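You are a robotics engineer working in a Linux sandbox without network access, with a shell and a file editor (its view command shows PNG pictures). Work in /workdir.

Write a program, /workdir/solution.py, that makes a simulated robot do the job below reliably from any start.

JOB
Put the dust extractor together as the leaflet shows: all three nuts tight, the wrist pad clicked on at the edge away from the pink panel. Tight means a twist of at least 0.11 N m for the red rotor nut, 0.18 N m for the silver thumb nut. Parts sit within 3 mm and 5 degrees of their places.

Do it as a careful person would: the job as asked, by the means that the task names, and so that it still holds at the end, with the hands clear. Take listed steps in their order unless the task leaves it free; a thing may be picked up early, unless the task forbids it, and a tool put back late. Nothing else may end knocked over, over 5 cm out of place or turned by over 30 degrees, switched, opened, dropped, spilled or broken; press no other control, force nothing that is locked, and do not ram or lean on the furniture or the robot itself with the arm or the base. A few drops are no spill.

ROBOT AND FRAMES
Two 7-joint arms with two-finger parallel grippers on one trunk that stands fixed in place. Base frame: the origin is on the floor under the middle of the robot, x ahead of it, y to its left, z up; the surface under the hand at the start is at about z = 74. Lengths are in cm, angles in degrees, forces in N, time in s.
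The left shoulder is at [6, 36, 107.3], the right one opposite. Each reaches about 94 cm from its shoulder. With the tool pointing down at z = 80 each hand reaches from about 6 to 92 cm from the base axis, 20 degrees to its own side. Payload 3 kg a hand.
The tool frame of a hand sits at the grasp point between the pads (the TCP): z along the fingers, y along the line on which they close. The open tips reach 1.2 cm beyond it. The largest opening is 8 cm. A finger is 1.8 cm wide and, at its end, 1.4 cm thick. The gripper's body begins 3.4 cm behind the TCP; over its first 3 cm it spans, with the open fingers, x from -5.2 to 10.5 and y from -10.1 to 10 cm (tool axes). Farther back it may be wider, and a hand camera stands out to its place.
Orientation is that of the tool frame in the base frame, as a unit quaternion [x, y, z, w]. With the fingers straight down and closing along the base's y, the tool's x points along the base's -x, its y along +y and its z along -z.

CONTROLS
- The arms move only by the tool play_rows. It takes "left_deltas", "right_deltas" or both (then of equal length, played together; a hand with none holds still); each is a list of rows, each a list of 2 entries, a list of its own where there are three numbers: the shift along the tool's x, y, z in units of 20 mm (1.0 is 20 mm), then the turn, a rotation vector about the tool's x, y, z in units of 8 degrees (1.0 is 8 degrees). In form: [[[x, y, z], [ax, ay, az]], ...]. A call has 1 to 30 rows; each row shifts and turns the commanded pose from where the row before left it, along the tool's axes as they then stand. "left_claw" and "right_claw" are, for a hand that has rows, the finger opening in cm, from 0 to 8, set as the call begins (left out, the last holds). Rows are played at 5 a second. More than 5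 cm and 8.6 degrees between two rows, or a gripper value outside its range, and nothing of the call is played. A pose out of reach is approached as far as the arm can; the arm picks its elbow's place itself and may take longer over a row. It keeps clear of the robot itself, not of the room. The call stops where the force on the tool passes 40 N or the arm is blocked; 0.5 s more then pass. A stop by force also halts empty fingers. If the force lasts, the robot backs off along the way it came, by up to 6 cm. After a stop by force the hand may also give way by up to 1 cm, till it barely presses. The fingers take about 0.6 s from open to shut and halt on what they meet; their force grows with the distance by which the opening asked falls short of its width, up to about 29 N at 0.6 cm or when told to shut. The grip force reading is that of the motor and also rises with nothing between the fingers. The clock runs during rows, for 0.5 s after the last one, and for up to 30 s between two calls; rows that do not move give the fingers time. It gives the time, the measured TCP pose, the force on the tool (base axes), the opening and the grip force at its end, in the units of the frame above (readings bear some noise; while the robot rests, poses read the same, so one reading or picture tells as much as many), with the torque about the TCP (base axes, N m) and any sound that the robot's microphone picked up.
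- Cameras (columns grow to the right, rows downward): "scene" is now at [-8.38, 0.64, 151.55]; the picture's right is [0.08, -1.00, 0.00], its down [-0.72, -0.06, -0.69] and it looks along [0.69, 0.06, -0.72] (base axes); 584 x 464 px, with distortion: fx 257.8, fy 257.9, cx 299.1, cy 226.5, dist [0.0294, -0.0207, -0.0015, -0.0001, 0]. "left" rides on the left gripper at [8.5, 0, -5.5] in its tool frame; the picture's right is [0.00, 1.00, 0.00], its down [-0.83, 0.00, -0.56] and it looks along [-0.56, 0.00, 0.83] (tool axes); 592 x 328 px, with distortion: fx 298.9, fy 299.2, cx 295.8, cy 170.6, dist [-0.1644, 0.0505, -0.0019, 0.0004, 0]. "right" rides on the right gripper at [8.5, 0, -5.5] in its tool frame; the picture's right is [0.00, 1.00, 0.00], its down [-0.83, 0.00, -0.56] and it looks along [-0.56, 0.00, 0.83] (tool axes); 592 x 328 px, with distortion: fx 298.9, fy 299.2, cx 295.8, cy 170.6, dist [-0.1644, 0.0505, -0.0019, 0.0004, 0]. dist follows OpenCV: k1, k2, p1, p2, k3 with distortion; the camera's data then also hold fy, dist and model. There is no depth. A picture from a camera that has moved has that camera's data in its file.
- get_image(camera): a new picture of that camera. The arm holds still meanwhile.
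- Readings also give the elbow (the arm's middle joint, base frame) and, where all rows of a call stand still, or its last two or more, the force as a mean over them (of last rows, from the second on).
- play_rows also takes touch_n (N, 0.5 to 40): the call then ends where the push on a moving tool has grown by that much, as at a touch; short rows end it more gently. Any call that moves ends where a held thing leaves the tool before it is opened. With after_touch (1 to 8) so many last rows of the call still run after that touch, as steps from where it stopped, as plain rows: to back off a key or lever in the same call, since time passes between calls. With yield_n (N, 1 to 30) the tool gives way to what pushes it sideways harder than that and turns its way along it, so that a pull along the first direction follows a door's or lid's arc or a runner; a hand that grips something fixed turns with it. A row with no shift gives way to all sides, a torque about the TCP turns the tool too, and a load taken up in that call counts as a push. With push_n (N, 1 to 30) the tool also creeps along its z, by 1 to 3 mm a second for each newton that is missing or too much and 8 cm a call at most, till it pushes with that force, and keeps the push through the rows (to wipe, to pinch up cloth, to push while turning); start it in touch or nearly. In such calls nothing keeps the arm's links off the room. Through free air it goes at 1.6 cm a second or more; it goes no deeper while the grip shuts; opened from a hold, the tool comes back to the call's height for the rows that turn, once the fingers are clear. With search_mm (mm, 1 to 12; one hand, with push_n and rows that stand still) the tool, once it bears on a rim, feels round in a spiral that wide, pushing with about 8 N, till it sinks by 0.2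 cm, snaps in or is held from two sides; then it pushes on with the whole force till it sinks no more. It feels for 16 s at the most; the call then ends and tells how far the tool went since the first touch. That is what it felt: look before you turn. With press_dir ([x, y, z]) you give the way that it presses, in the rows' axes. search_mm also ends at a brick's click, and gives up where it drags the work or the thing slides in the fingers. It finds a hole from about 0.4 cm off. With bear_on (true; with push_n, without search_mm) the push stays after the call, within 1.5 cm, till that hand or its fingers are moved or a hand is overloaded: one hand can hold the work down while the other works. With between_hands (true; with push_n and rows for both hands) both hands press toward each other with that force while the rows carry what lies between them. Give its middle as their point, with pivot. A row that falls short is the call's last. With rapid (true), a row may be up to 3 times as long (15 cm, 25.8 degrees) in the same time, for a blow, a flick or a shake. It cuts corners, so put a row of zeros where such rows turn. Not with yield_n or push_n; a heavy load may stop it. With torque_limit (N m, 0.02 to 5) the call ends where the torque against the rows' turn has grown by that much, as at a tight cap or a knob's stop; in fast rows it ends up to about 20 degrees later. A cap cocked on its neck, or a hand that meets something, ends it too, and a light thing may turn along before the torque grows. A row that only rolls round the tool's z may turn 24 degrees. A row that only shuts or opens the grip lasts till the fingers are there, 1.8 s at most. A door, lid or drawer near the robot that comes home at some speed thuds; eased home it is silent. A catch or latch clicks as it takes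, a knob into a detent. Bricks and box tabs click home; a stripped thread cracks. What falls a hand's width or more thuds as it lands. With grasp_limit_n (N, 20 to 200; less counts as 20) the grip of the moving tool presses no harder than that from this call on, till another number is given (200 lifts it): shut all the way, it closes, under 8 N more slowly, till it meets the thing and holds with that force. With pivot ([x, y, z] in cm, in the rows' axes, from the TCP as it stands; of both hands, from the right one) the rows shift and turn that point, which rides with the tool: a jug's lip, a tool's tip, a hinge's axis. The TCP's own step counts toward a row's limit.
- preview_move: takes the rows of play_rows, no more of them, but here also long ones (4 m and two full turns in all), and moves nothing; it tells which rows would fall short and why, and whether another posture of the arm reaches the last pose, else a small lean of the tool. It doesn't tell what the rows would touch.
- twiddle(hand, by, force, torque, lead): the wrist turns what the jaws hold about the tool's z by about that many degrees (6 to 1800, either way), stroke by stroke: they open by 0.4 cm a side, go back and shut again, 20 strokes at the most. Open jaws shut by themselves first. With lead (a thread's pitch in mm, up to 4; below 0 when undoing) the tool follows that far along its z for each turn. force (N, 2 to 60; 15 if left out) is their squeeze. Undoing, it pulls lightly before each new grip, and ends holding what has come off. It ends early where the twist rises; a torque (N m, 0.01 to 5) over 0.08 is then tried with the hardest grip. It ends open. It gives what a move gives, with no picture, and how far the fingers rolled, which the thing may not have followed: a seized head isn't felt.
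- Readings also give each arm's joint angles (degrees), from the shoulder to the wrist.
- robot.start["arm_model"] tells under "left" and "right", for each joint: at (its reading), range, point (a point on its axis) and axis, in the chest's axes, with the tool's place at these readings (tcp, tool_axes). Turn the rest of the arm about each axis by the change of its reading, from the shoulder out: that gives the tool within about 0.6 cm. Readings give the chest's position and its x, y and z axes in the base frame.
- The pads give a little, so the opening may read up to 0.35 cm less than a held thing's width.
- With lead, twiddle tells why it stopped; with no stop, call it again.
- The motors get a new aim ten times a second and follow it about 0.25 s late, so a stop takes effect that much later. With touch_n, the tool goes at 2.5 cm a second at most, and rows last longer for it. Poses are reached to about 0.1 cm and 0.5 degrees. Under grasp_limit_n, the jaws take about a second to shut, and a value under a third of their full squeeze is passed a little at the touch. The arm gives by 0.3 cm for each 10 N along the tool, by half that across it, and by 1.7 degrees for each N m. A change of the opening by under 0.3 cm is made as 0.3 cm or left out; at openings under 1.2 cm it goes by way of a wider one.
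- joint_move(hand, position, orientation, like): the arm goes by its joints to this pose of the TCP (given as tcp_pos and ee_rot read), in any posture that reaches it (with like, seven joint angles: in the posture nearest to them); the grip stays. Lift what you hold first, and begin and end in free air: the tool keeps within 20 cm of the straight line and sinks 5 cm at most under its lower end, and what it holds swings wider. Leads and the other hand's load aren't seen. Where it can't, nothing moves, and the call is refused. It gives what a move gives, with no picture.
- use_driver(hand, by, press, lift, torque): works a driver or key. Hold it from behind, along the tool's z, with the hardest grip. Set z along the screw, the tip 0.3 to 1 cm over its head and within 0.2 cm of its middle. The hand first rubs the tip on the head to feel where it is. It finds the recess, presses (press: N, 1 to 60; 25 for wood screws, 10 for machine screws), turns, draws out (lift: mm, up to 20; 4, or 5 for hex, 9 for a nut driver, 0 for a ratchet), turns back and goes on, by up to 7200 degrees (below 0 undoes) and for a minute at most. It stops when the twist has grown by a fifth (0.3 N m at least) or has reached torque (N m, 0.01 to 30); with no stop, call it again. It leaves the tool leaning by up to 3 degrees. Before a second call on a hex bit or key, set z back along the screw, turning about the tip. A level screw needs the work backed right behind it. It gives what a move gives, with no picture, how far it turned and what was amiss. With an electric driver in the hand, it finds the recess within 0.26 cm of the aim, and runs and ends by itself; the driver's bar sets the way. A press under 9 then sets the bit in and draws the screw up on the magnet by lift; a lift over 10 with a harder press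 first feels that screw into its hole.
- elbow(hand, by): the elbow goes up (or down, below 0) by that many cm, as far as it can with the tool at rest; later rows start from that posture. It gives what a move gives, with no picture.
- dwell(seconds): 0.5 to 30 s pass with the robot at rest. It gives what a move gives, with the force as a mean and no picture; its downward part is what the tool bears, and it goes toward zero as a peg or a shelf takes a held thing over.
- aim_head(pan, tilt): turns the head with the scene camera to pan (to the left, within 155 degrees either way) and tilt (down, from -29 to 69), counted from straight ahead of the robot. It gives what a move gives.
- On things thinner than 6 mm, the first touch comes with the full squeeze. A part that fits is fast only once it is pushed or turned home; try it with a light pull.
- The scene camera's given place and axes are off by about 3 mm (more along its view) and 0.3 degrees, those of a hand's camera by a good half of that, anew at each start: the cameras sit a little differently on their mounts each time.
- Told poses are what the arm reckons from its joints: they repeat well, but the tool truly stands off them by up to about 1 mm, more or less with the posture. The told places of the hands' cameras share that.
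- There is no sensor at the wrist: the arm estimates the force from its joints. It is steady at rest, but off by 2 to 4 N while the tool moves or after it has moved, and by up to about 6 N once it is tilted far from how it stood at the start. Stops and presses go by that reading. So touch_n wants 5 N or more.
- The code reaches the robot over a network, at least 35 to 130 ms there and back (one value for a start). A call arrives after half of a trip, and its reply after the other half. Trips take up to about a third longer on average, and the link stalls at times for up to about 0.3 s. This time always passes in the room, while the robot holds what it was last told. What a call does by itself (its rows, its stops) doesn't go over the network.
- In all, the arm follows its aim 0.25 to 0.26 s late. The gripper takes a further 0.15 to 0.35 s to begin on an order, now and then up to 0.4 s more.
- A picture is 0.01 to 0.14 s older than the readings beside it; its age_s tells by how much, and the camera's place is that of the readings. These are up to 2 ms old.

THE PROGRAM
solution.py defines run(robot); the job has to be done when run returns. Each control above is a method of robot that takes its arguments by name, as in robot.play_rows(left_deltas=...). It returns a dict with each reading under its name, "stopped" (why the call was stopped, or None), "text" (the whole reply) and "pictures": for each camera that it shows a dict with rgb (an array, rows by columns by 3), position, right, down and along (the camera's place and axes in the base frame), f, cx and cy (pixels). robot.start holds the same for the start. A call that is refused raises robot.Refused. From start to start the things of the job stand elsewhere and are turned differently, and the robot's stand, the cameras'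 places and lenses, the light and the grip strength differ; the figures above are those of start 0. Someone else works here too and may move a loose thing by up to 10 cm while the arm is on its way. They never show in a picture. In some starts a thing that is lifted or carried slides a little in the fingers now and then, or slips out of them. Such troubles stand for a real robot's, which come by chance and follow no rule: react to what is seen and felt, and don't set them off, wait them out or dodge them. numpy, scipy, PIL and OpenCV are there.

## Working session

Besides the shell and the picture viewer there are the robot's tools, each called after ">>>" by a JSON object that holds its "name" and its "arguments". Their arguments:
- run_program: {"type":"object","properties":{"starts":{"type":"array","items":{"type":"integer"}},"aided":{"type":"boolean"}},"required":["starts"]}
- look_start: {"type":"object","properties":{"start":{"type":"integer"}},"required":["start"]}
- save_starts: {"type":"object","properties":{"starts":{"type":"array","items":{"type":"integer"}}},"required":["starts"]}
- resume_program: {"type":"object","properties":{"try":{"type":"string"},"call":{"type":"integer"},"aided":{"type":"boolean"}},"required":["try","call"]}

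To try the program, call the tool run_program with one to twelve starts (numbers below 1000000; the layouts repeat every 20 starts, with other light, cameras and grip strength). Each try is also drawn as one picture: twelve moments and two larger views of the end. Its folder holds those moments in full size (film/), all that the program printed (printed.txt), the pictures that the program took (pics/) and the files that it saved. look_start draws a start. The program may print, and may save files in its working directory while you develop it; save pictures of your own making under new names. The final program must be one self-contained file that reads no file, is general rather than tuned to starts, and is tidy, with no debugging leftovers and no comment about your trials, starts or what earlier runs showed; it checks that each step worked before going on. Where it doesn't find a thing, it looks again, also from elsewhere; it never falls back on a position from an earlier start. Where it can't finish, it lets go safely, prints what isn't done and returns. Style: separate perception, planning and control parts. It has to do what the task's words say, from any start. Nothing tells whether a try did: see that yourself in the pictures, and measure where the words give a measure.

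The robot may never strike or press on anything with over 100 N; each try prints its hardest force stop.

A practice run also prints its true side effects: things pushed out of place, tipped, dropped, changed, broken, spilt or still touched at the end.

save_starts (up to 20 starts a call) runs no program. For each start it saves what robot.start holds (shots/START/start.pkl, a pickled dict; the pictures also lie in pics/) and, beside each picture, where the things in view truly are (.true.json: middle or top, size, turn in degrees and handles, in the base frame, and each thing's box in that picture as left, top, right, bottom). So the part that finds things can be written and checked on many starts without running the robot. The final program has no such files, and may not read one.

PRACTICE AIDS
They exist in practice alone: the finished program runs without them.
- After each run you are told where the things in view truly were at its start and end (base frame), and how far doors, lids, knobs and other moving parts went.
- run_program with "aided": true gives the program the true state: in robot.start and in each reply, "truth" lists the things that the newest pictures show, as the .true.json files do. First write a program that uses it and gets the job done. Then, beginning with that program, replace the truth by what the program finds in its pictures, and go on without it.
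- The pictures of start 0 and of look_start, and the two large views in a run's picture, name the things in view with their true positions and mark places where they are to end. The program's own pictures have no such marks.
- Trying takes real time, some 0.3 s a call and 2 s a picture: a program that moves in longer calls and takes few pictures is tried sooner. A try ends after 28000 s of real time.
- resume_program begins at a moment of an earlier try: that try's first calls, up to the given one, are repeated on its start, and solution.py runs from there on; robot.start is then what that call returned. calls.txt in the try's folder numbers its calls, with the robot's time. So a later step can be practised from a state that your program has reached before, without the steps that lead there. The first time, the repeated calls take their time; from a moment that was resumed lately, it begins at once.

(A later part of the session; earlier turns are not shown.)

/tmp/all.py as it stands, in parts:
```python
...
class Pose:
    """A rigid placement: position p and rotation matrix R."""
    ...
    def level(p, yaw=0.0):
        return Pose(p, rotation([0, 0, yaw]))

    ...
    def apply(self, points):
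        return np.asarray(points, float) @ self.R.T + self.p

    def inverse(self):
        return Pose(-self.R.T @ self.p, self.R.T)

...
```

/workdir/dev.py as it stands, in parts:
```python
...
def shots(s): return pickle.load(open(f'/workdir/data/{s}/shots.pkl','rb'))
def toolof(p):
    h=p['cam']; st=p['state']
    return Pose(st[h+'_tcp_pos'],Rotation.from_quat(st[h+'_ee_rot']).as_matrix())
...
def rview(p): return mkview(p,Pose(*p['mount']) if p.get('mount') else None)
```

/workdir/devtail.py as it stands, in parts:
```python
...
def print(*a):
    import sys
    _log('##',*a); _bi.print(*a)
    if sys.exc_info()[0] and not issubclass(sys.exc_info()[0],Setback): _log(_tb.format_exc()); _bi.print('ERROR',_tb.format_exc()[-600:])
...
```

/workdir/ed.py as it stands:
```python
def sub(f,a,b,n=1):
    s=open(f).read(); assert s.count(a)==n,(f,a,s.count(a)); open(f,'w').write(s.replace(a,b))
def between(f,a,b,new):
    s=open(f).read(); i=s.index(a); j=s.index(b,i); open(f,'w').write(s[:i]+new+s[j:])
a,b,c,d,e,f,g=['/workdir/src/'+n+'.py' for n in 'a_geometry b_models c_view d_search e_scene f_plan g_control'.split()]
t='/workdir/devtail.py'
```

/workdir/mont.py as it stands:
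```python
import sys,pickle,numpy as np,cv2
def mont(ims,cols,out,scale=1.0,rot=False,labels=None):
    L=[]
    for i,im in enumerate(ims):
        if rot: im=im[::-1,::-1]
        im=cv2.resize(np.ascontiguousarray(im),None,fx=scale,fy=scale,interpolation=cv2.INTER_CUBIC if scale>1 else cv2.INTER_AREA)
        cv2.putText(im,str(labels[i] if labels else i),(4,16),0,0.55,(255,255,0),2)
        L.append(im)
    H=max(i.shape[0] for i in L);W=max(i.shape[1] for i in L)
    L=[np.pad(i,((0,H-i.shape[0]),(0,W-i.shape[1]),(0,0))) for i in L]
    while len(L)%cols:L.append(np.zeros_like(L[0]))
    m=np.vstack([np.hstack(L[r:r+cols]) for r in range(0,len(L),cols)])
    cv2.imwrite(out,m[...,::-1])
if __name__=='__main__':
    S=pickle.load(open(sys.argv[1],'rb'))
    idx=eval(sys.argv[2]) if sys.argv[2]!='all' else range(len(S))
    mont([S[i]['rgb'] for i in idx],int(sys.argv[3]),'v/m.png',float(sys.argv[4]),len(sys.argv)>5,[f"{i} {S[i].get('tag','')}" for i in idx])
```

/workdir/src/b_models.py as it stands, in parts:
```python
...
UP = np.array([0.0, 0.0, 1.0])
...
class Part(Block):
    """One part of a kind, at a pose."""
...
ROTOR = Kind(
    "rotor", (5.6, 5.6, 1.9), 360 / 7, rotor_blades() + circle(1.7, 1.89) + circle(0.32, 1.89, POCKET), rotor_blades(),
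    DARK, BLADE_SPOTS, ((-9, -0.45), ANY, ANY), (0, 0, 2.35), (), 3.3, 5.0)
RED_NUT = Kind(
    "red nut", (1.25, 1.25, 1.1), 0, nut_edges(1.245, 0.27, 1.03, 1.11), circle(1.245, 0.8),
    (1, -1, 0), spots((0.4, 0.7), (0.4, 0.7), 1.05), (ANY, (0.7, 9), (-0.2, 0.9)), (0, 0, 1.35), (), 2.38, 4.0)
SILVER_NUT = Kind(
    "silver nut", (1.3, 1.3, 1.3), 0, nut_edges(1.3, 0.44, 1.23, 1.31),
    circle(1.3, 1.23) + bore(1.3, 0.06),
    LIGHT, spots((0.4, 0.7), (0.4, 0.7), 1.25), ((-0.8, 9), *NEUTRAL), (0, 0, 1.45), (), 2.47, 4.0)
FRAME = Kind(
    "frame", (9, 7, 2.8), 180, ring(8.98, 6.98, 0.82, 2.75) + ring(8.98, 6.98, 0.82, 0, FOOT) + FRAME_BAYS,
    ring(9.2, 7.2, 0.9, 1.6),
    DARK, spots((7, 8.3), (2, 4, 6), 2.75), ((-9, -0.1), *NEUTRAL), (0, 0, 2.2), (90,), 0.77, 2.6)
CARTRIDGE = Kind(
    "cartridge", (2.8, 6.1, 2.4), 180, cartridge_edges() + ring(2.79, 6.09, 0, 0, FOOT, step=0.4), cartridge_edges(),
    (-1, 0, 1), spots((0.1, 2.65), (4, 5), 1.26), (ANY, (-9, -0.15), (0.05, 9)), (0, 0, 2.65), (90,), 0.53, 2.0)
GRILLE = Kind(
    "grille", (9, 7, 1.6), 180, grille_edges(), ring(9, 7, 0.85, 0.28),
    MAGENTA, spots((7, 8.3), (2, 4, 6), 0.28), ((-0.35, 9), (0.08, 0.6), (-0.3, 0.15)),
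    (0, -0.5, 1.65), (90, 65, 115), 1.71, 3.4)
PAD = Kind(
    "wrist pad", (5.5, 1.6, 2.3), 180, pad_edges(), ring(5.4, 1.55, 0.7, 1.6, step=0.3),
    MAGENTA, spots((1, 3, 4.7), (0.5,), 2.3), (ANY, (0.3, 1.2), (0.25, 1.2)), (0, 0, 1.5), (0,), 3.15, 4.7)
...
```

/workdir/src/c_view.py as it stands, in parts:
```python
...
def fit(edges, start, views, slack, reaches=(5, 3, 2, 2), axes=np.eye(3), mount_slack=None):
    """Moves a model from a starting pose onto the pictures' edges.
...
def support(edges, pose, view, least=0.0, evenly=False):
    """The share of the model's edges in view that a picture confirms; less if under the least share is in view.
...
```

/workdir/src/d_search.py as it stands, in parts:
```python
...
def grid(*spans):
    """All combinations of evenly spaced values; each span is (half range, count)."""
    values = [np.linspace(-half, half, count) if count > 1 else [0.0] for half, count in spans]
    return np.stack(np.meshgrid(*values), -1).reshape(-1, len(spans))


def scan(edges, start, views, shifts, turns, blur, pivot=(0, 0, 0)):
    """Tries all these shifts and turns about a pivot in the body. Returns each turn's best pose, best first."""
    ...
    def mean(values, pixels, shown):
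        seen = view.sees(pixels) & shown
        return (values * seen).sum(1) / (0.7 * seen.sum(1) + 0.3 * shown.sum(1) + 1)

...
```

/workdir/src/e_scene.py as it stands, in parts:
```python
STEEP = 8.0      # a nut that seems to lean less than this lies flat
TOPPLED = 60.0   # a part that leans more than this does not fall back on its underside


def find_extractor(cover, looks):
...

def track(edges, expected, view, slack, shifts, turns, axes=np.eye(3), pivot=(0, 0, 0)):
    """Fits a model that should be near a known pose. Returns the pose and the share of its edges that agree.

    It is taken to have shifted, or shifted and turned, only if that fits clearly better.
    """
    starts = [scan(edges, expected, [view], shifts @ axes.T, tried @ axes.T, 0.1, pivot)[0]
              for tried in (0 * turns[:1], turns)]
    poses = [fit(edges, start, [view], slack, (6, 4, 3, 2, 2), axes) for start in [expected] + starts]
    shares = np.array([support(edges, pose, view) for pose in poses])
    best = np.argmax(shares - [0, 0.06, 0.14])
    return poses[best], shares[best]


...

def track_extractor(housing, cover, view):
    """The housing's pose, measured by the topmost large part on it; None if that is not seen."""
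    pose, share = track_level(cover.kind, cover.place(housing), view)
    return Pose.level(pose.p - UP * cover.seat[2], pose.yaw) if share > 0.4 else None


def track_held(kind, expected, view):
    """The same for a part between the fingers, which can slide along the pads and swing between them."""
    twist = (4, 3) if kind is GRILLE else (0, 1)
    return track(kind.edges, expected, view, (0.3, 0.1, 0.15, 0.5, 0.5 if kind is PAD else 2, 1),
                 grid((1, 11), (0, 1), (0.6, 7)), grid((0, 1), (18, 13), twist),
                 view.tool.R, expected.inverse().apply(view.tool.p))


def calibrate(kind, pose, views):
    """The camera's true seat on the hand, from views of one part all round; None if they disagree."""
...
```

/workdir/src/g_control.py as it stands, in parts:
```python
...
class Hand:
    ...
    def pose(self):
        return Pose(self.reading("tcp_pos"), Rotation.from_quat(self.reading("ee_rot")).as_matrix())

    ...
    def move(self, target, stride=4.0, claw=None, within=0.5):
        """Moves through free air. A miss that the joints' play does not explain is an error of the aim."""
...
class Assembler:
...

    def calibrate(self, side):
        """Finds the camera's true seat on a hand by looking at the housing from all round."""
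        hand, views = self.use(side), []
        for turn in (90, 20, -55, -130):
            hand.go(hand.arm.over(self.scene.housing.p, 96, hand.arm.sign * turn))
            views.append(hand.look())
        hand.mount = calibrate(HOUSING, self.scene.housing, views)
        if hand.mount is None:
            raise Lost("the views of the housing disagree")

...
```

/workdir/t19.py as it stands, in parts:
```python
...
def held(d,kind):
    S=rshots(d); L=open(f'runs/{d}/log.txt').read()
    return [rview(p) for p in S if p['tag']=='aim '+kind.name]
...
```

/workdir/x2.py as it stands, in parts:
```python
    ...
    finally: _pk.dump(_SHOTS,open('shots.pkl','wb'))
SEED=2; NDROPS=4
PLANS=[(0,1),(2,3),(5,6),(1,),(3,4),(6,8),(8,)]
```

```bash
cd /workdir && grep "limit at 40" runs/0[23][0-9]_*/log.txt | cut -c1-190; grep -v "^ *[0-9.]* *c[0-9]\|shot\|off aim" runs/045_start413/log.txt | sed -n '/complete cartridge/,/complete grille/p' | grep -v "slide_plan None\|twist 0.0\|track_level\|make_room" | cut -c1-170 | head -40;  grep -v "^ *[0-9.]* *c[0-9]\|shot\|off aim" runs/045_start411/log.txt | grep -B8 -A3 "it has moved" | cut -c1-190
```

```text
runs/020_start3/log.txt: 172.8       c96 l 8 {'touch_n': 6.0} p [40.7, 32.19, 76.02] h0.0 F [-0.2, -1.3, 1.1] Mz 0.04 w 3.98 0.1 j7 26.0 ey 36.5 ['stops so far: 1, the hardest at 40 N', 'sto
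runs/024_start3/log.txt: 649.8       c402 l 4  p [56.87, -3.65, 83.62] h-84.8 F [-2.4, 2.0, 3.0] Mz 0.22 w 4.03 0.6 j7 -39.9 ey 23.39 ['stopped in row 4 (left hand): the force on the tool pa
runs/024_start3/log.txt: 649.8 ## silver nut: the left hand was stopped: stopped in row 4 (left hand): the force on the tool passed its limit at 40 N (the readings are from after the stop); 
runs/024_start3/log.txt: 669.1       c413 r 4  p [60.52, -7.83, 82.92] h7.5 F [-1.9, -2.0, 4.0] Mz 0.2 w 3.98 0.1 j7 25.7 ey -27.49 ['stopped in row 4 (right hand): the force on the tool pas
runs/024_start3/log.txt: 669.1 ## silver nut: the right hand was stopped: stopped in row 4 (right hand): the force on the tool passed its limit at 40 N (the readings are from after the stop)
runs/024_start8/log.txt: 242.1       c138 l 1 {'claw': 5.53} p [38.11, 18.45, 76.01] h-29.9 F [2.1, -2.2, 0.5] Mz 0.06 w 4.22 0.0 j7 45.6 ey 36.4 ['stopped in row 1 (left hand): the force on
runs/029_start118/log.txt: 155.0       c74 l 7 {'claw': 4.0} p [46.88, 40.14, 90.08] h88.9 F [-2.1, -3.8, -2.0] Mz 0.34 w 4.02 0.0 j7 37.2 ey 39.09 ['the left wrist leant on something, up to
runs/029_start118/log.txt: 155.0 ## red nut: the left hand was stopped: stopped in row 7 (left hand): the force on the tool passed its limit at 40 N (the readings are from after the stop); t
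runs/029_start118/log.txt: 185.7       c89 l 7 {'claw': 4.0} p [46.85, 40.13, 90.06] h89.5 F [-1.8, -1.7, -0.8] Mz 0.3 w 4.02 0.1 j7 36.9 ey 39.09 ['the left wrist leant on something, up to 
runs/029_start118/log.txt: 185.7 ## red nut: the left hand was stopped: stopped in row 7 (left hand): the force on the tool passed its limit at 40 N (the readings are from after the stop); t
runs/029_start118/log.txt: 188.0       c91 l 2  p [46.78, 39.94, 91.12] h89.1 F [-1.6, -1.8, -2.3] Mz 0.3 w 5.51 0.0 j7 37.9 ey 38.91 ['the left wrist leant on something, up to 25 N', 'stopp
runs/029_start118/log.txt: 188.0 ## While clearing the hand: the left hand was stopped: stopped in row 2 (left hand): the force on the tool passed its limit at 40 N (the readings are from af
runs/029_start118/log.txt: 319.9       c154 l 7  p [46.74, 40.06, 81.28] h89.2 F [-0.9, -2.2, 0.5] Mz 0.09 w 5.51 0.0 j7 34.7 ey 47.12 ['the left wrist leant on something, up to 23 N', 'stop
runs/029_start118/log.txt: 319.9 ## While clearing the hand: the left hand was stopped: stopped in row 2 (left hand): the force on the tool passed its limit at 40 N (the readings are from af
runs/030_start126/log.txt: 455.5       c265 r 3  p [71.15, -15.31, 81.09] h-30.0 F [-1.6, 0.1, 3.5] Mz -0.04 w 3.97 0.0 j7 24.2 ey -32.99 ['stopped in row 3 (right hand): the force on the to
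runs/030_start126/log.txt: 455.5 ## red nut: the right hand was stopped: stopped in row 3 (right hand): the force on the tool passed its limit at 40 N (the readings are from after the stop);
runs/030_start126/log.txt: 490.9       c284 r 5  p [71.3, -16.5, 85.43] h-59.1 F [-1.0, 0.1, 2.7] Mz -0.3 w 3.97 0.1 j7 45.9 ey -33.82 ['stopped in row 4 (right hand): the force on the tool 
runs/030_start126/log.txt: 490.9 ## red nut: the right hand was stopped: stopped in row 4 (right hand): the force on the tool passed its limit at 40 N (the readings are from after the stop);
runs/030_start126/log.txt: 577.6       c327 r 3  p [70.7, -15.74, 80.97] h-10.7 F [-1.1, -0.2, 5.2] Mz -0.02 w 3.24 0.1 j7 -11.0 ey -26.81 ['stopped in row 3 (right hand): the force on the t
runs/030_start126/log.txt: 577.6 ## red nut: the right hand was stopped: stopped in row 3 (right hand): the force on the tool passed its limit at 40 N (the readings are from after the stop);
runs/030_start126/log.txt: 612.3       c346 r 4  p [69.97, -16.05, 85.69] h-30.3 F [-0.7, -2.6, 2.8] Mz -0.1 w 4.05 0.4 j7 8.1 ey -26.8 ['stopped in row 4 (right hand): the force on the tool
runs/030_start126/log.txt: 612.3 ## red nut: the right hand was stopped: stopped in row 4 (right hand): the force on the tool passed its limit at 40 N (the readings are from after the stop);
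runs/034_start100/log.txt: 143.6       c66 r 1 {'claw': 3.88} p [63.01, -13.99, 76.01] h-90.2 F [0.7, 1.4, 1.1] Mz 0.3 w 2.97 0.0 j7 97.3 ey -21.29 ['stopped in row 1 (right hand): the force
runs/039_start203/log.txt: 763.8       c423 l 1 {'claw': 5.48} p [48.53, 36.44, 77.54] h-90.2 F [-1.7, 1.1, -0.8] Mz 0.13 w 5.47 0.1 j7 -91.2 ey 36.02 ['stopped in row 1 (left hand): the for
 359.5 > complete cartridge call 205
 374.3    find cartridge 0.91(41.70 -30.60 74.78 y90.0 t0.1) 
 374.3   located (41.69 -30.60 74.79 y90.0 t0.0) T[41.6 -30.6 74.8 y-90 t0]
 374.3    best_grasp (41.69 -30.60 74.79 y90.0 t0.0) T[41.6 -30.6 74.8 y-90 t0] heading -0 lean 0 open 2.0 drawback 0 crowd 0 strain 9 
 378.0    best_grasp (41.69 -30.59 74.80 y90.0 t0.0) T[41.6 -30.6 74.8 y-90 t0] heading -0 lean 0 open 2.0 drawback 0 crowd 0 strain 9 
 397.4    track_held cartridge (56.82 -5.10 84.09 y77.5 t1.4) 0.73 d[-0.71 -0.02  0.77] T[56.1 -4.9 83.9 y-102 t1] 
 425.6    track_held cartridge (55.07 -4.59 85.03 y77.2 t12.1) 0.80 d[ 1.17  0.06 -0.23] T[55.2 -4.7 83.6 y-103 t13] 
 425.6 ## cartridge: it sits askew in the fingers
 425.6 > let_go call 236
 425.6    laying [ 51.  -21.6  78.4] lean 0 part (51.72 -21.59 74.95 y90.0 t1.4) crowd 9 strain 18 
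 442.0    find cartridge 0.89(51.10 -21.65 74.77 y89.6 t0.2) 
 442.0   located (51.09 -21.65 74.79 y89.6 t0.0) T[51.0 -21.6 74.8 y-90 t0]
 442.0    best_grasp (51.09 -21.65 74.79 y89.6 t0.0) T[51.0 -21.6 74.8 y-90 t0] heading -0 lean 0 open 2.0 drawback 0 crowd 5 strain 18 
 446.1    best_grasp (51.08 -21.64 74.79 y89.6 t0.0) T[51.0 -21.6 74.8 y-90 t0] heading -0 lean 0 open 2.0 drawback 0 crowd 6 strain 18 
 458.7    track_held cartridge (56.21 -4.80 84.92 y77.6 t0.8) 0.82 d[ 0.06  0.1  -0.07] T[56.1 -4.8 84.8 y-102 t0] 
 463.9   inserted at (56.07 -5.07 78.94 y77.0 t0.5)
 468.9    judge cartridge sup 0.78 col 1.00 [ 0.02  0.07 -0.12] tilt 1.0
 468.9   seated True T[55.9 -5.1 78.9 y-103 t0] T[56.7 -1.9 74.0 y-103 t0]
 468.9 > complete cartridge call 261
 480.4    find cartridge 0.87(40.68 -18.72 74.78 y12.3 t0.1) 
 480.4   located (40.67 -18.72 74.80 y12.3 t0.0) T[40.6 -18.7 74.8 y12 t0]
 480.4    best_grasp (40.67 -18.72 74.80 y12.3 t0.0) T[40.6 -18.7 74.8 y12 t0] heading 102 lean 0 open 2.0 drawback 0 crowd 0 strain 76 
 483.9    best_grasp (40.67 -18.71 74.80 y12.3 t0.0) T[40.6 -18.7 74.8 y12 t0] heading 102 lean 0 open 2.0 drawback 0 crowd 0 strain 76 
 503.9    track_held cartridge (57.55 1.25 84.87 y-102.8 t0.8) 0.82 d[-0.09  0.01 -0.12] T[57.5 1.3 84.7 y-103 t0] 
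 509.0   inserted at (57.49 1.23 79.04 y-102.9 t0.4)
 514.0    judge cartridge sup 0.64 col 1.00 [ 0.   -0.01 -0.  ] tilt 0.7
 514.0   seated True T[57.4 1.3 78.9 y-103 t0] T[56.7 -1.9 74.0 y-103 t0]
 514.0 > complete grille call 287
 654.5 ## silver nut: it leans and is laid flat first
 654.5 > let_go call 366
 654.5    laying [68.7 27.6 76.5] lean 40 part (68.00 27.74 74.93 y22.4 t5.8) crowd 0 strain 3 
 668.6 > make_room silver nut call 372
 668.6    slide_plan None 
 675.2    find silver nut 0.79(67.96 27.71 74.82 y-0.0 t0.9) 1.3s
 675.2   located (67.96 27.69 74.80 y-0.0 t0.0) T[68.0 27.7 74.8 y-34 t0]
 675.2    best_grasp (67.96 27.69 74.80 y-0.0 t0.0) T[68.0 27.7 74.8 y-34 t0] heading -6 lean 0 open 4.0 drawback 0 crowd 0 strain 2 
 680.2 ## silver nut: it has moved
 680.2 > let_go call 379
 682.3 > make_room silver nut call 380
 682.3    slide_plan None 
```

```bash
cd /workdir && cat dev.py | head -60; cat > t26.py <<'EOF'
import re,glob,numpy as np
rows=[]
for d in sorted(glob.glob('runs/0[234]*_start*')):
    try: L=open(d+'/log.txt').read().split('\n')
    except: continue
    for l in L:
        m=re.search(r'track_held (.*?) \((\S+) (\S+) (\S+) y(\S+) t(\S+)\) (\S+) d\[(.*?)\] T\[(\S+) (\S+) (\S+) y(\S+) t(\S+)\]',l)
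        if m:
            p=np.array([float(m[i]) for i in (2,3,4)]); T=np.array([float(m[i]) for i in (9,10,11)]); dd=np.array(m[8].split(),float)
            rows.append(1)
            if np.linalg.norm((p-T)[:2])>0.35 or abs(T[2]-84.8)>0.45 or abs(dd).max()>0.5 or float(m[13])>3: print(d[5:],m[1],'share',m[7],'d',dd,'err',np.round(p-T,2),'Tz',T[2],'tilt',m[6],m[13])
print(len(rows))
EOF
python3 t26.py
```

```text
import pickle,glob,numpy as np,cv2,sys
cv2.setNumThreads(1)
from mont import mont
for f in sorted(glob.glob('/workdir/src/[a-g]_*.py')): exec(compile(open(f).read(),f,'exec'))
def shots(s): return pickle.load(open(f'/workdir/data/{s}/shots.pkl','rb'))
def toolof(p):
    h=p['cam']; st=p['state']
    return Pose(st[h+'_tcp_pos'],Rotation.from_quat(st[h+'_ee_rot']).as_matrix())
def mkview(p,mount=None):
    v=View(p,toolof(p),p['state'][p['cam']+'_gripper_width'],mount or Pose()); v.raw=p; return v
def tpose(t): return Pose.level([*t['centre'][:2],t['foot_top_z'][0]],t['yaw'])
def things(s): return pickle.load(open(f'/workdir/data/{s}/things.pkl','rb'))
def named(L,n): return [t for t in L if t['name']==n]
def overlay(v,items,scale=2,crop=None,mask=True):
    im=v.raw['rgb'].copy()
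    if mask: im[v.free==0]=(im[v.free==0]*0.7+np.array([0,0,70])).astype(np.uint8)
    im=cv2.resize(im,None,fx=scale,fy=scale,interpolation=cv2.INTER_CUBIC)
    allp=[]
    for e,pose in items:
        P,uv,n=v.trace(e.placed(pose))
        if len(P)==0: continue
        off,cl=v.nearest_edges(uv,n,3); allp.append(uv)
        for a,b,o,c in zip(uv,n,off,cl):
            t=np.array([b[1],-b[0]])*0.8
            col=(0,255,0) if abs(o)<1 and c>0.5 else (255,255,0) if c>0.5 else (255,0,255)
            f=lambda q:tuple(np.round(((q+0.5)*scale-0.5)*16).astype(int).tolist())
            cv2.line(im,f(a-t),f(a+t),col,1,cv2.LINE_AA,4)
    if crop and allp:
        c=((np.concatenate(allp).min(0)+np.concatenate(allp).max(0))/2*scale).astype(int); k=int(crop*scale)
        im=np.pad(im,((k,k),(k,k),(0,0)))[c[1]:c[1]+2*k,c[0]:c[0]+2*k]
    return np.ascontiguousarray(im[::-1,::-1])
def ps(p): return '(%.2f %.2f %.2f y%.2f t%.2f)'%(*p.p,p.yaw,p.tilt)
def rshots(d):
    import io; from PIL import Image
    if not d.startswith('/'): d='/workdir/runs/'+d
    S=pickle.load(open(d+'/shots.pkl','rb'))
    for p in S:
        if isinstance(p['rgb'],bytes): p['rgb']=np.array(Image.open(io.BytesIO(p['rgb'])))
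    return S
def rview(p): return mkview(p,Pose(*p['mount']) if p.get('mount') else None)
020_start12 cartridge share 0.83 d [ 0.15  0.04 -0.04] err [ 0.04 -0.07  0.12] Tz 84.3 tilt 0.3 1
020_start12 grille share 0.63 d [-0.02 -0.06  0.01] err [0.03 0.05 0.11] Tz 84.3 tilt 0.5 0
020_start12 grille share 0.73 d [-0.13 -0.05  0.03] err [0.02 0.   0.1 ] Tz 84.2 tilt 0.3 0
020_start12 grille share 0.72 d [ 0.   -0.02 -0.02] err [-0.01 -0.01  0.14] Tz 84.2 tilt 0.5 0
020_start12 grille share 0.65 d [-0.03 -0.03 -0.01] err [0.09 0.09 0.15] Tz 84.2 tilt 0.7 0
020_start12 grille share 0.65 d [ 0.01 -0.03  0.04] err [ 0.06 -0.06  0.13] Tz 84.2 tilt 0.5 0
020_start12 grille share 0.61 d [-0.11  0.03 -0.03] err [0.11 0.03 0.12] Tz 84.3 tilt 0.8 0
020_start12 grille share 0.63 d [-0.06  0.08 -0.01] err [0.18 0.03 0.16] Tz 84.2 tilt 0.6 0
020_start3 rotor share 0.68 d [ 0.01 -0.03  0.07] err [-0.08  0.09  0.04] Tz 84.3 tilt 0.6 0
020_start3 frame share 0.71 d [-0.01 -0.05 -0.09] err [0.   0.05 0.13] Tz 84.3 tilt 0.7 0
020_start3 cartridge share 0.83 d [ 0.04  0.11 -0.04] err [-0.07 -0.04  0.1 ] Tz 84.3 tilt 0.6 1
020_start3 cartridge share 0.84 d [0.02 0.12 0.52] err [-0.14 -0.04  0.12] Tz 83.6 tilt 0.6 1
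020_start5 rotor share 0.66 d [-0.05  0.05 -0.03] err [0.02 0.03 0.04] Tz 84.3 tilt 0.3 0
020_start5 cartridge share 0.89 d [-0.04  0.04 -0.05] err [-0.01  0.09  0.12] Tz 84.3 tilt 0.6 0
020_start5 grille share 0.83 d [0.11 0.11 0.02] err [-0.06  0.09  0.05] Tz 84.3 tilt 0.1 0
020_start5 grille share 0.67 d [ 0.02 -0.01 -0.02] err [-0.1   0.1   0.34] Tz 84.1 tilt 1.5 2
020_start5 wrist pad share 0.82 d [-0.03 -0.01  0.02] err [-0.04  0.11  0.16] Tz 84.0 tilt 0.7 0
020_start7 rotor share 0.72 d [ 0.01 -0.    0.02] err [0.09 0.04 0.04] Tz 84.3 tilt 0.4 0
020_start7 red nut share 0.69 d [ 0.02 -0.02 -0.14] err [0.01 0.1  0.09] Tz 84.3 tilt 0.9 0
020_start7 frame share 0.74 d [-0.03  0.03  0.04] err [0.13 0.06 0.1 ] Tz 84.2 tilt 0.3 0
020_start7 cartridge share 0.87 d [ 0.11 -0.03 -0.09] err [ 0.01 -0.12  0.13] Tz 84.3 tilt 0.5 0
020_start7 grille share 0.78 d [ 0.04 -0.05  0.56] err [ 0.04 -0.01  0.49] Tz 83.4 tilt 3.7 4
020_start7 silver nut share 0.59 d [ 0.03 -0.01 -0.05] err [0.07 0.01 0.03] Tz 84.3 tilt 0.9 0
020_start7 silver nut share 0.63 d [ 0.05  0.   -0.11] err [0.06 0.03 0.06] Tz 84.3 tilt 1.0 0
024_start2 grille share 0.78 d [ 0.03 -0.04  0.28] err [-0.12 -0.01  0.28] Tz 84.3 tilt 1.2 1
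024_start6 frame share 0.19 d [ 0.03  0.02 -0.03] err [ 0.01 -0.01  1.64] Tz 83.2 tilt 0.8 0
028_start3 cartridge share 0.86 d [-0.    0.07  0.41] err [-0.07 -0.09  0.13] Tz 84.3 tilt 0.2 0
028_start3 wrist pad share 0.73 d [-0.05 -0.02  0.27] err [-0.16 -0.03  0.37] Tz 84.1 tilt 1.4 2
029_start100 cartridge share 0.87 d [ 0.04 -0.05  0.33] err [ 0.03 -0.03  0.1 ] Tz 84.3 tilt 0.4 0
029_start117 grille share 0.72 d [0.24 0.05 0.73] err [-0.01 -0.28  0.64] Tz 83.4 tilt 3.9 4
031_start102 cartridge share 0.90 d [-0.02 -0.06  0.53] err [ 0.04 -0.04  0.07] Tz 84.2 tilt 0.8 0
033_start121 grille share 0.67 d [ 0.09 -0.05  0.32] err [ 0.07 -0.13  0.24] Tz 84.2 tilt 1.3 1
044_start401 silver nut share 0.63 d [ 0.51  0.05 -0.3 ] err [-0.42  0.35  0.34] Tz 84.7 tilt 1.6 0
044_start403 frame share 0.37 d [ 0.78 -0.01 -0.45] err [-0.02  0.87  2.05] Tz 83.2 tilt 0.7 1
044_start403 cartridge share 0.63 d [-0.02 -0.06  0.73] err [ 0.02  0.06 -0.29] Tz 84.4 tilt 0.2 0
045_start413 cartridge share 0.73 d [-0.71 -0.02  0.77] err [ 0.72 -0.2   0.19] Tz 83.9 tilt 1.4 1
045_start413 cartridge share 0.80 d [ 1.17  0.06 -0.23] err [-0.13  0.11  1.43] Tz 83.6 tilt 12.1 13
630
```

```bash
cd /workdir && cat > t27.py <<'EOF'
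from dev import *
import re,os
K={k.name:k for k in (ROTOR,RED_NUT,SILVER_NUT,FRAME,CARTRIDGE,GRILLE,PAD)}
cases=[]
for d in sorted(glob.glob('runs/0[234]*_start*')):
    if not os.path.exists(d+'/shots.pkl') or d[5:8]<'024': continue
    L=open(d+'/log.txt').read().split('\n'); S=None
    for l in L:
        m=re.search(r'shot (\d+) (.*)',l)
        if m: last=int(m[1])
        m=re.search(r'track_held (.*?) \((\S+) (\S+) (\S+) y(\S+) t(\S+)\) (\S+) d\[(.*?)\] T\[(\S+) (\S+) (\S+) y(\S+) t(\S+)\]',l)
        if m:
            S=S or pickle.load(open(d+'/shots.pkl','rb'))
            p=np.array([float(m[i]) for i in (2,3,4)]); dd=np.array(m[8].split(),float)
            s=S[last]; tool=toolof(s)
            T=min((t for t in s['truth']),key=lambda t:np.linalg.norm(np.array(t['centre'])-p-[0,0,K[m[1]].size[2]/2]))
            cases.append((d[5:],m[1],s,p-tool.R@dd,float(m[5]),np.array(T['centre']),T['tilt']))
pickle.dump(cases,open('/tmp/held.pkl','wb')); print(len(cases))
EOF
cat > t28.py <<'EOF'
from dev import *
import io; from PIL import Image
K={k.name:k for k in (ROTOR,RED_NUT,SILVER_NUT,FRAME,CARTRIDGE,GRILLE,PAD)}
C=pickle.load(open('/tmp/held.pkl','rb'))
def variant(kind,expected,view):
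    edges=kind.edges; axes=view.tool.R; pivot=expected.inverse().apply(view.tool.p)
    slack=(0.3, 0.1, 0.15, 0.5, 0.5 if kind is PAD else 2, 1); twist = (4, 3) if kind is GRILLE else (0, 1)
    T=[(grid((0,1),(0,1),(1.1,12))+[0,0,0.5],np.zeros((1,3))),(grid((1,11),(0,1),(0.9,10))+[0,0,0.3],grid((0, 1), (18, 13), twist))]
    starts=[scan(edges,expected,[view],s@axes.T,t@axes.T,0.1,pivot)[0] for s,t in T]
    poses=[fit(edges,s,[view],slack,(6,4,3,2,2),axes) for s in [expected]+starts]
    sh=np.array([support(edges,p,view) for p in poses]); b=np.argmax(sh-[0,0.06,0.14]); return poses[b],sh[b],sh
E=[]
for n,k,s,p,yaw,T,tilt in C[int(sys.argv[1])::2]:
    s['rgb']=np.array(Image.open(io.BytesIO(s['rgb']))); v=rview(s); kind=K[k]; e=Pose.level(p,yaw)
    a,sa=track_held(kind,e,v); b,sb,sh=variant(kind,e,v)
    ea,eb=[(Part(kind,x).centre-T) for x in (a,b)]
    E.append([np.linalg.norm(ea[:2]),np.linalg.norm(eb[:2])])
    if max(E[-1])>0.3 or max(abs(ea[2]),abs(eb[2]))>0.3 or min(sa,sb)<0.45: print(n,k,'old %.2f'%sa,np.round(ea,2),'new',np.round(sh,2),np.round(eb,2),flush=True)
print(np.mean(E,0),len(E))
EOF
export OMP_NUM_THREADS=1 OPENBLAS_NUM_THREADS=1; python3 t27.py && (python3 t28.py 0 > /tmp/a.txt & python3 t28.py 1 >/tmp/b.txt; wait; cat /tmp/a.txt /tmp/b.txt)
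```

```text
582
024_start6 frame old 0.34 [1.09 0.01 2.25] new [0.19 0.71 0.37] [ 0.05 -0.09  0.09]
029_start119 cartridge old 0.63 [ 0.03  0.05 -0.34] new [0.63 0.63 0.61] [ 0.03  0.05 -0.34]
029_start119 cartridge old 0.63 [-0.08  0.09 -0.32] new [0.63 0.62 0.62] [-0.08  0.09 -0.32]
029_start119 cartridge old 0.64 [-0.    0.12 -0.31] new [0.64 0.64 0.6 ] [-0.    0.12 -0.31]
029_start119 cartridge old 0.63 [-0.02  0.07 -0.31] new [0.63 0.6  0.64] [-0.02  0.07 -0.31]
029_start119 cartridge old 0.63 [-0.03  0.11 -0.32] new [0.63 0.63 0.61] [-0.03  0.11 -0.32]
029_start119 cartridge old 0.62 [-0.03  0.15 -0.33] new [0.62 0.59 0.59] [-0.03  0.15 -0.33]
029_start119 cartridge old 0.62 [-0.08  0.18 -0.33] new [0.62 0.62 0.62] [-0.08  0.18 -0.33]
044_start403 frame old 0.37 [-0.02  0.89  1.95] new [0.19 0.78 0.61] [ 0.    0.03 -0.04]
045_start413 cartridge old 0.73 [ 0.7  -0.19  0.09] new [0.46 0.86 0.86] [ 0.03 -0.04  0.07]
[0.10306341 0.09405588] 291
028_start3 wrist pad old 0.70 [-0.12 -0.03  0.26] new [0.63 0.67 0.7 ] [-0.15 -0.04  0.36]
029_start119 cartridge old 0.62 [-0.06  0.11 -0.34] new [0.62 0.62 0.6 ] [-0.06  0.11 -0.34]
029_start119 cartridge old 0.63 [ 0.01  0.08 -0.32] new [0.63 0.61 0.61] [ 0.01  0.08 -0.32]
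029_start119 cartridge old 0.61 [-0.05  0.09 -0.33] new [0.61 0.61 0.62] [-0.05  0.09 -0.33]
033_start121 silver nut old 0.31 [0.99 0.37 0.01] new [0.2  0.56 0.31] [ 0.04 -0.11  0.04]
044_start401 silver nut old 0.63 [-0.4   0.33  0.29] new [0.57 0.57 0.41] [-0.09  0.12  0.04]
[0.09421008 0.0904777 ] 291
```

```bash
cd /workdir && python3 - <<'EOF'
from ed import *
between(e,'def track(','def track_extractor(','''def track(edges, expected, view, slack, trials, axes=np.eye(3), pivot=(0, 0, 0)):
    """Fits a model that should be near a known pose. Returns the pose and the share of its edges that agree.

    Two trials give the shifts and turns of a plain and of a freer move. Each counts only if it fits clearly better.
    """
    starts = [scan(edges, expected, [view], shifts @ axes.T, turns @ axes.T, 0.1, pivot)[0] for shifts, turns in trials]
    poses = [fit(edges, start, [view], slack, (6, 4, 3, 2, 2), axes) for start in [expected] + starts]
    shares = np.array([support(edges, pose, view) for pose in poses])
    best = np.argmax(shares - [0, 0.06, 0.14])
    return poses[best], shares[best]


def track_level(kind, expected, view):
    """The same for a part that lies level at a known height."""
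    shifts = grid((0.9, 13), (0.9, 13), (0, 1))
    trials = (shifts, NO_TURN), (shifts, grid((0, 1), (0, 1), (4.5, 7)))
    return track(kind.edges, expected, view, (0.3, 0.3, 0.1, 0.1, 0.1, 1), trials)


''')
between(e,'def track_held(','def calibrate(','''def track_held(kind, expected, view):
    """The same for a part between the fingers, which can sink, slide along the pads and swing between them."""
    slack = (0.3, 0.1, 0.15, 0.5, 0.5 if kind is PAD else 2, 1)
    turns = grid((0, 1), (18, 13), (4, 3) if kind is GRILLE else (0, 1))
    trials = (np.outer(np.linspace(-0.6, 1.6, 12), UP), NO_TURN), (grid((1, 11), (0, 1), (0.9, 10)) + 0.3 * UP, turns)
    return track(kind.edges, expected, view, slack, trials, view.tool.R, expected.inverse().apply(view.tool.p))


''')
sub(e,'''TOPPLED = 60.0   # a part that leans more than this does not fall back on its underside
''','''TOPPLED = 60.0   # a part that leans more than this does not fall back on its underside
NO_TURN = np.zeros((1, 3))
''')
# keep the tracking functions of loose and fitted parts together
s=open(e).read(); i=s.index('def track_extractor('); j=s.index('def track_held('); k=s.index('def calibrate(')
open(e,'w').write(s[:i]+s[j:k]+s[i:j]+s[k:])
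EOF
./mk; awk 'length>120{print FILENAME": "FNR}' src/*.py; export OMP_NUM_THREADS=1 OPENBLAS_NUM_THREADS=1; (python3 t28.py 0 > /tmp/a.txt & python3 t28.py 1 >/tmp/b.txt; wait; cat /tmp/a.txt /tmp/b.txt | grep -v 029_start119)
```

```text
[0.09405495 0.09405588] 291
028_start3 wrist pad old 0.63 [-0.15 -0.04  0.36] new [0.63 0.67 0.7 ] [-0.15 -0.04  0.36]
[0.09047648 0.0904777 ] 291
```

```bash
cd /workdir && sed -i 's/^SEED=2; NDROPS=4/SEED=5; NDROPS=3/' x2.py && ./mk x2.py
```

```text
(no output)
```

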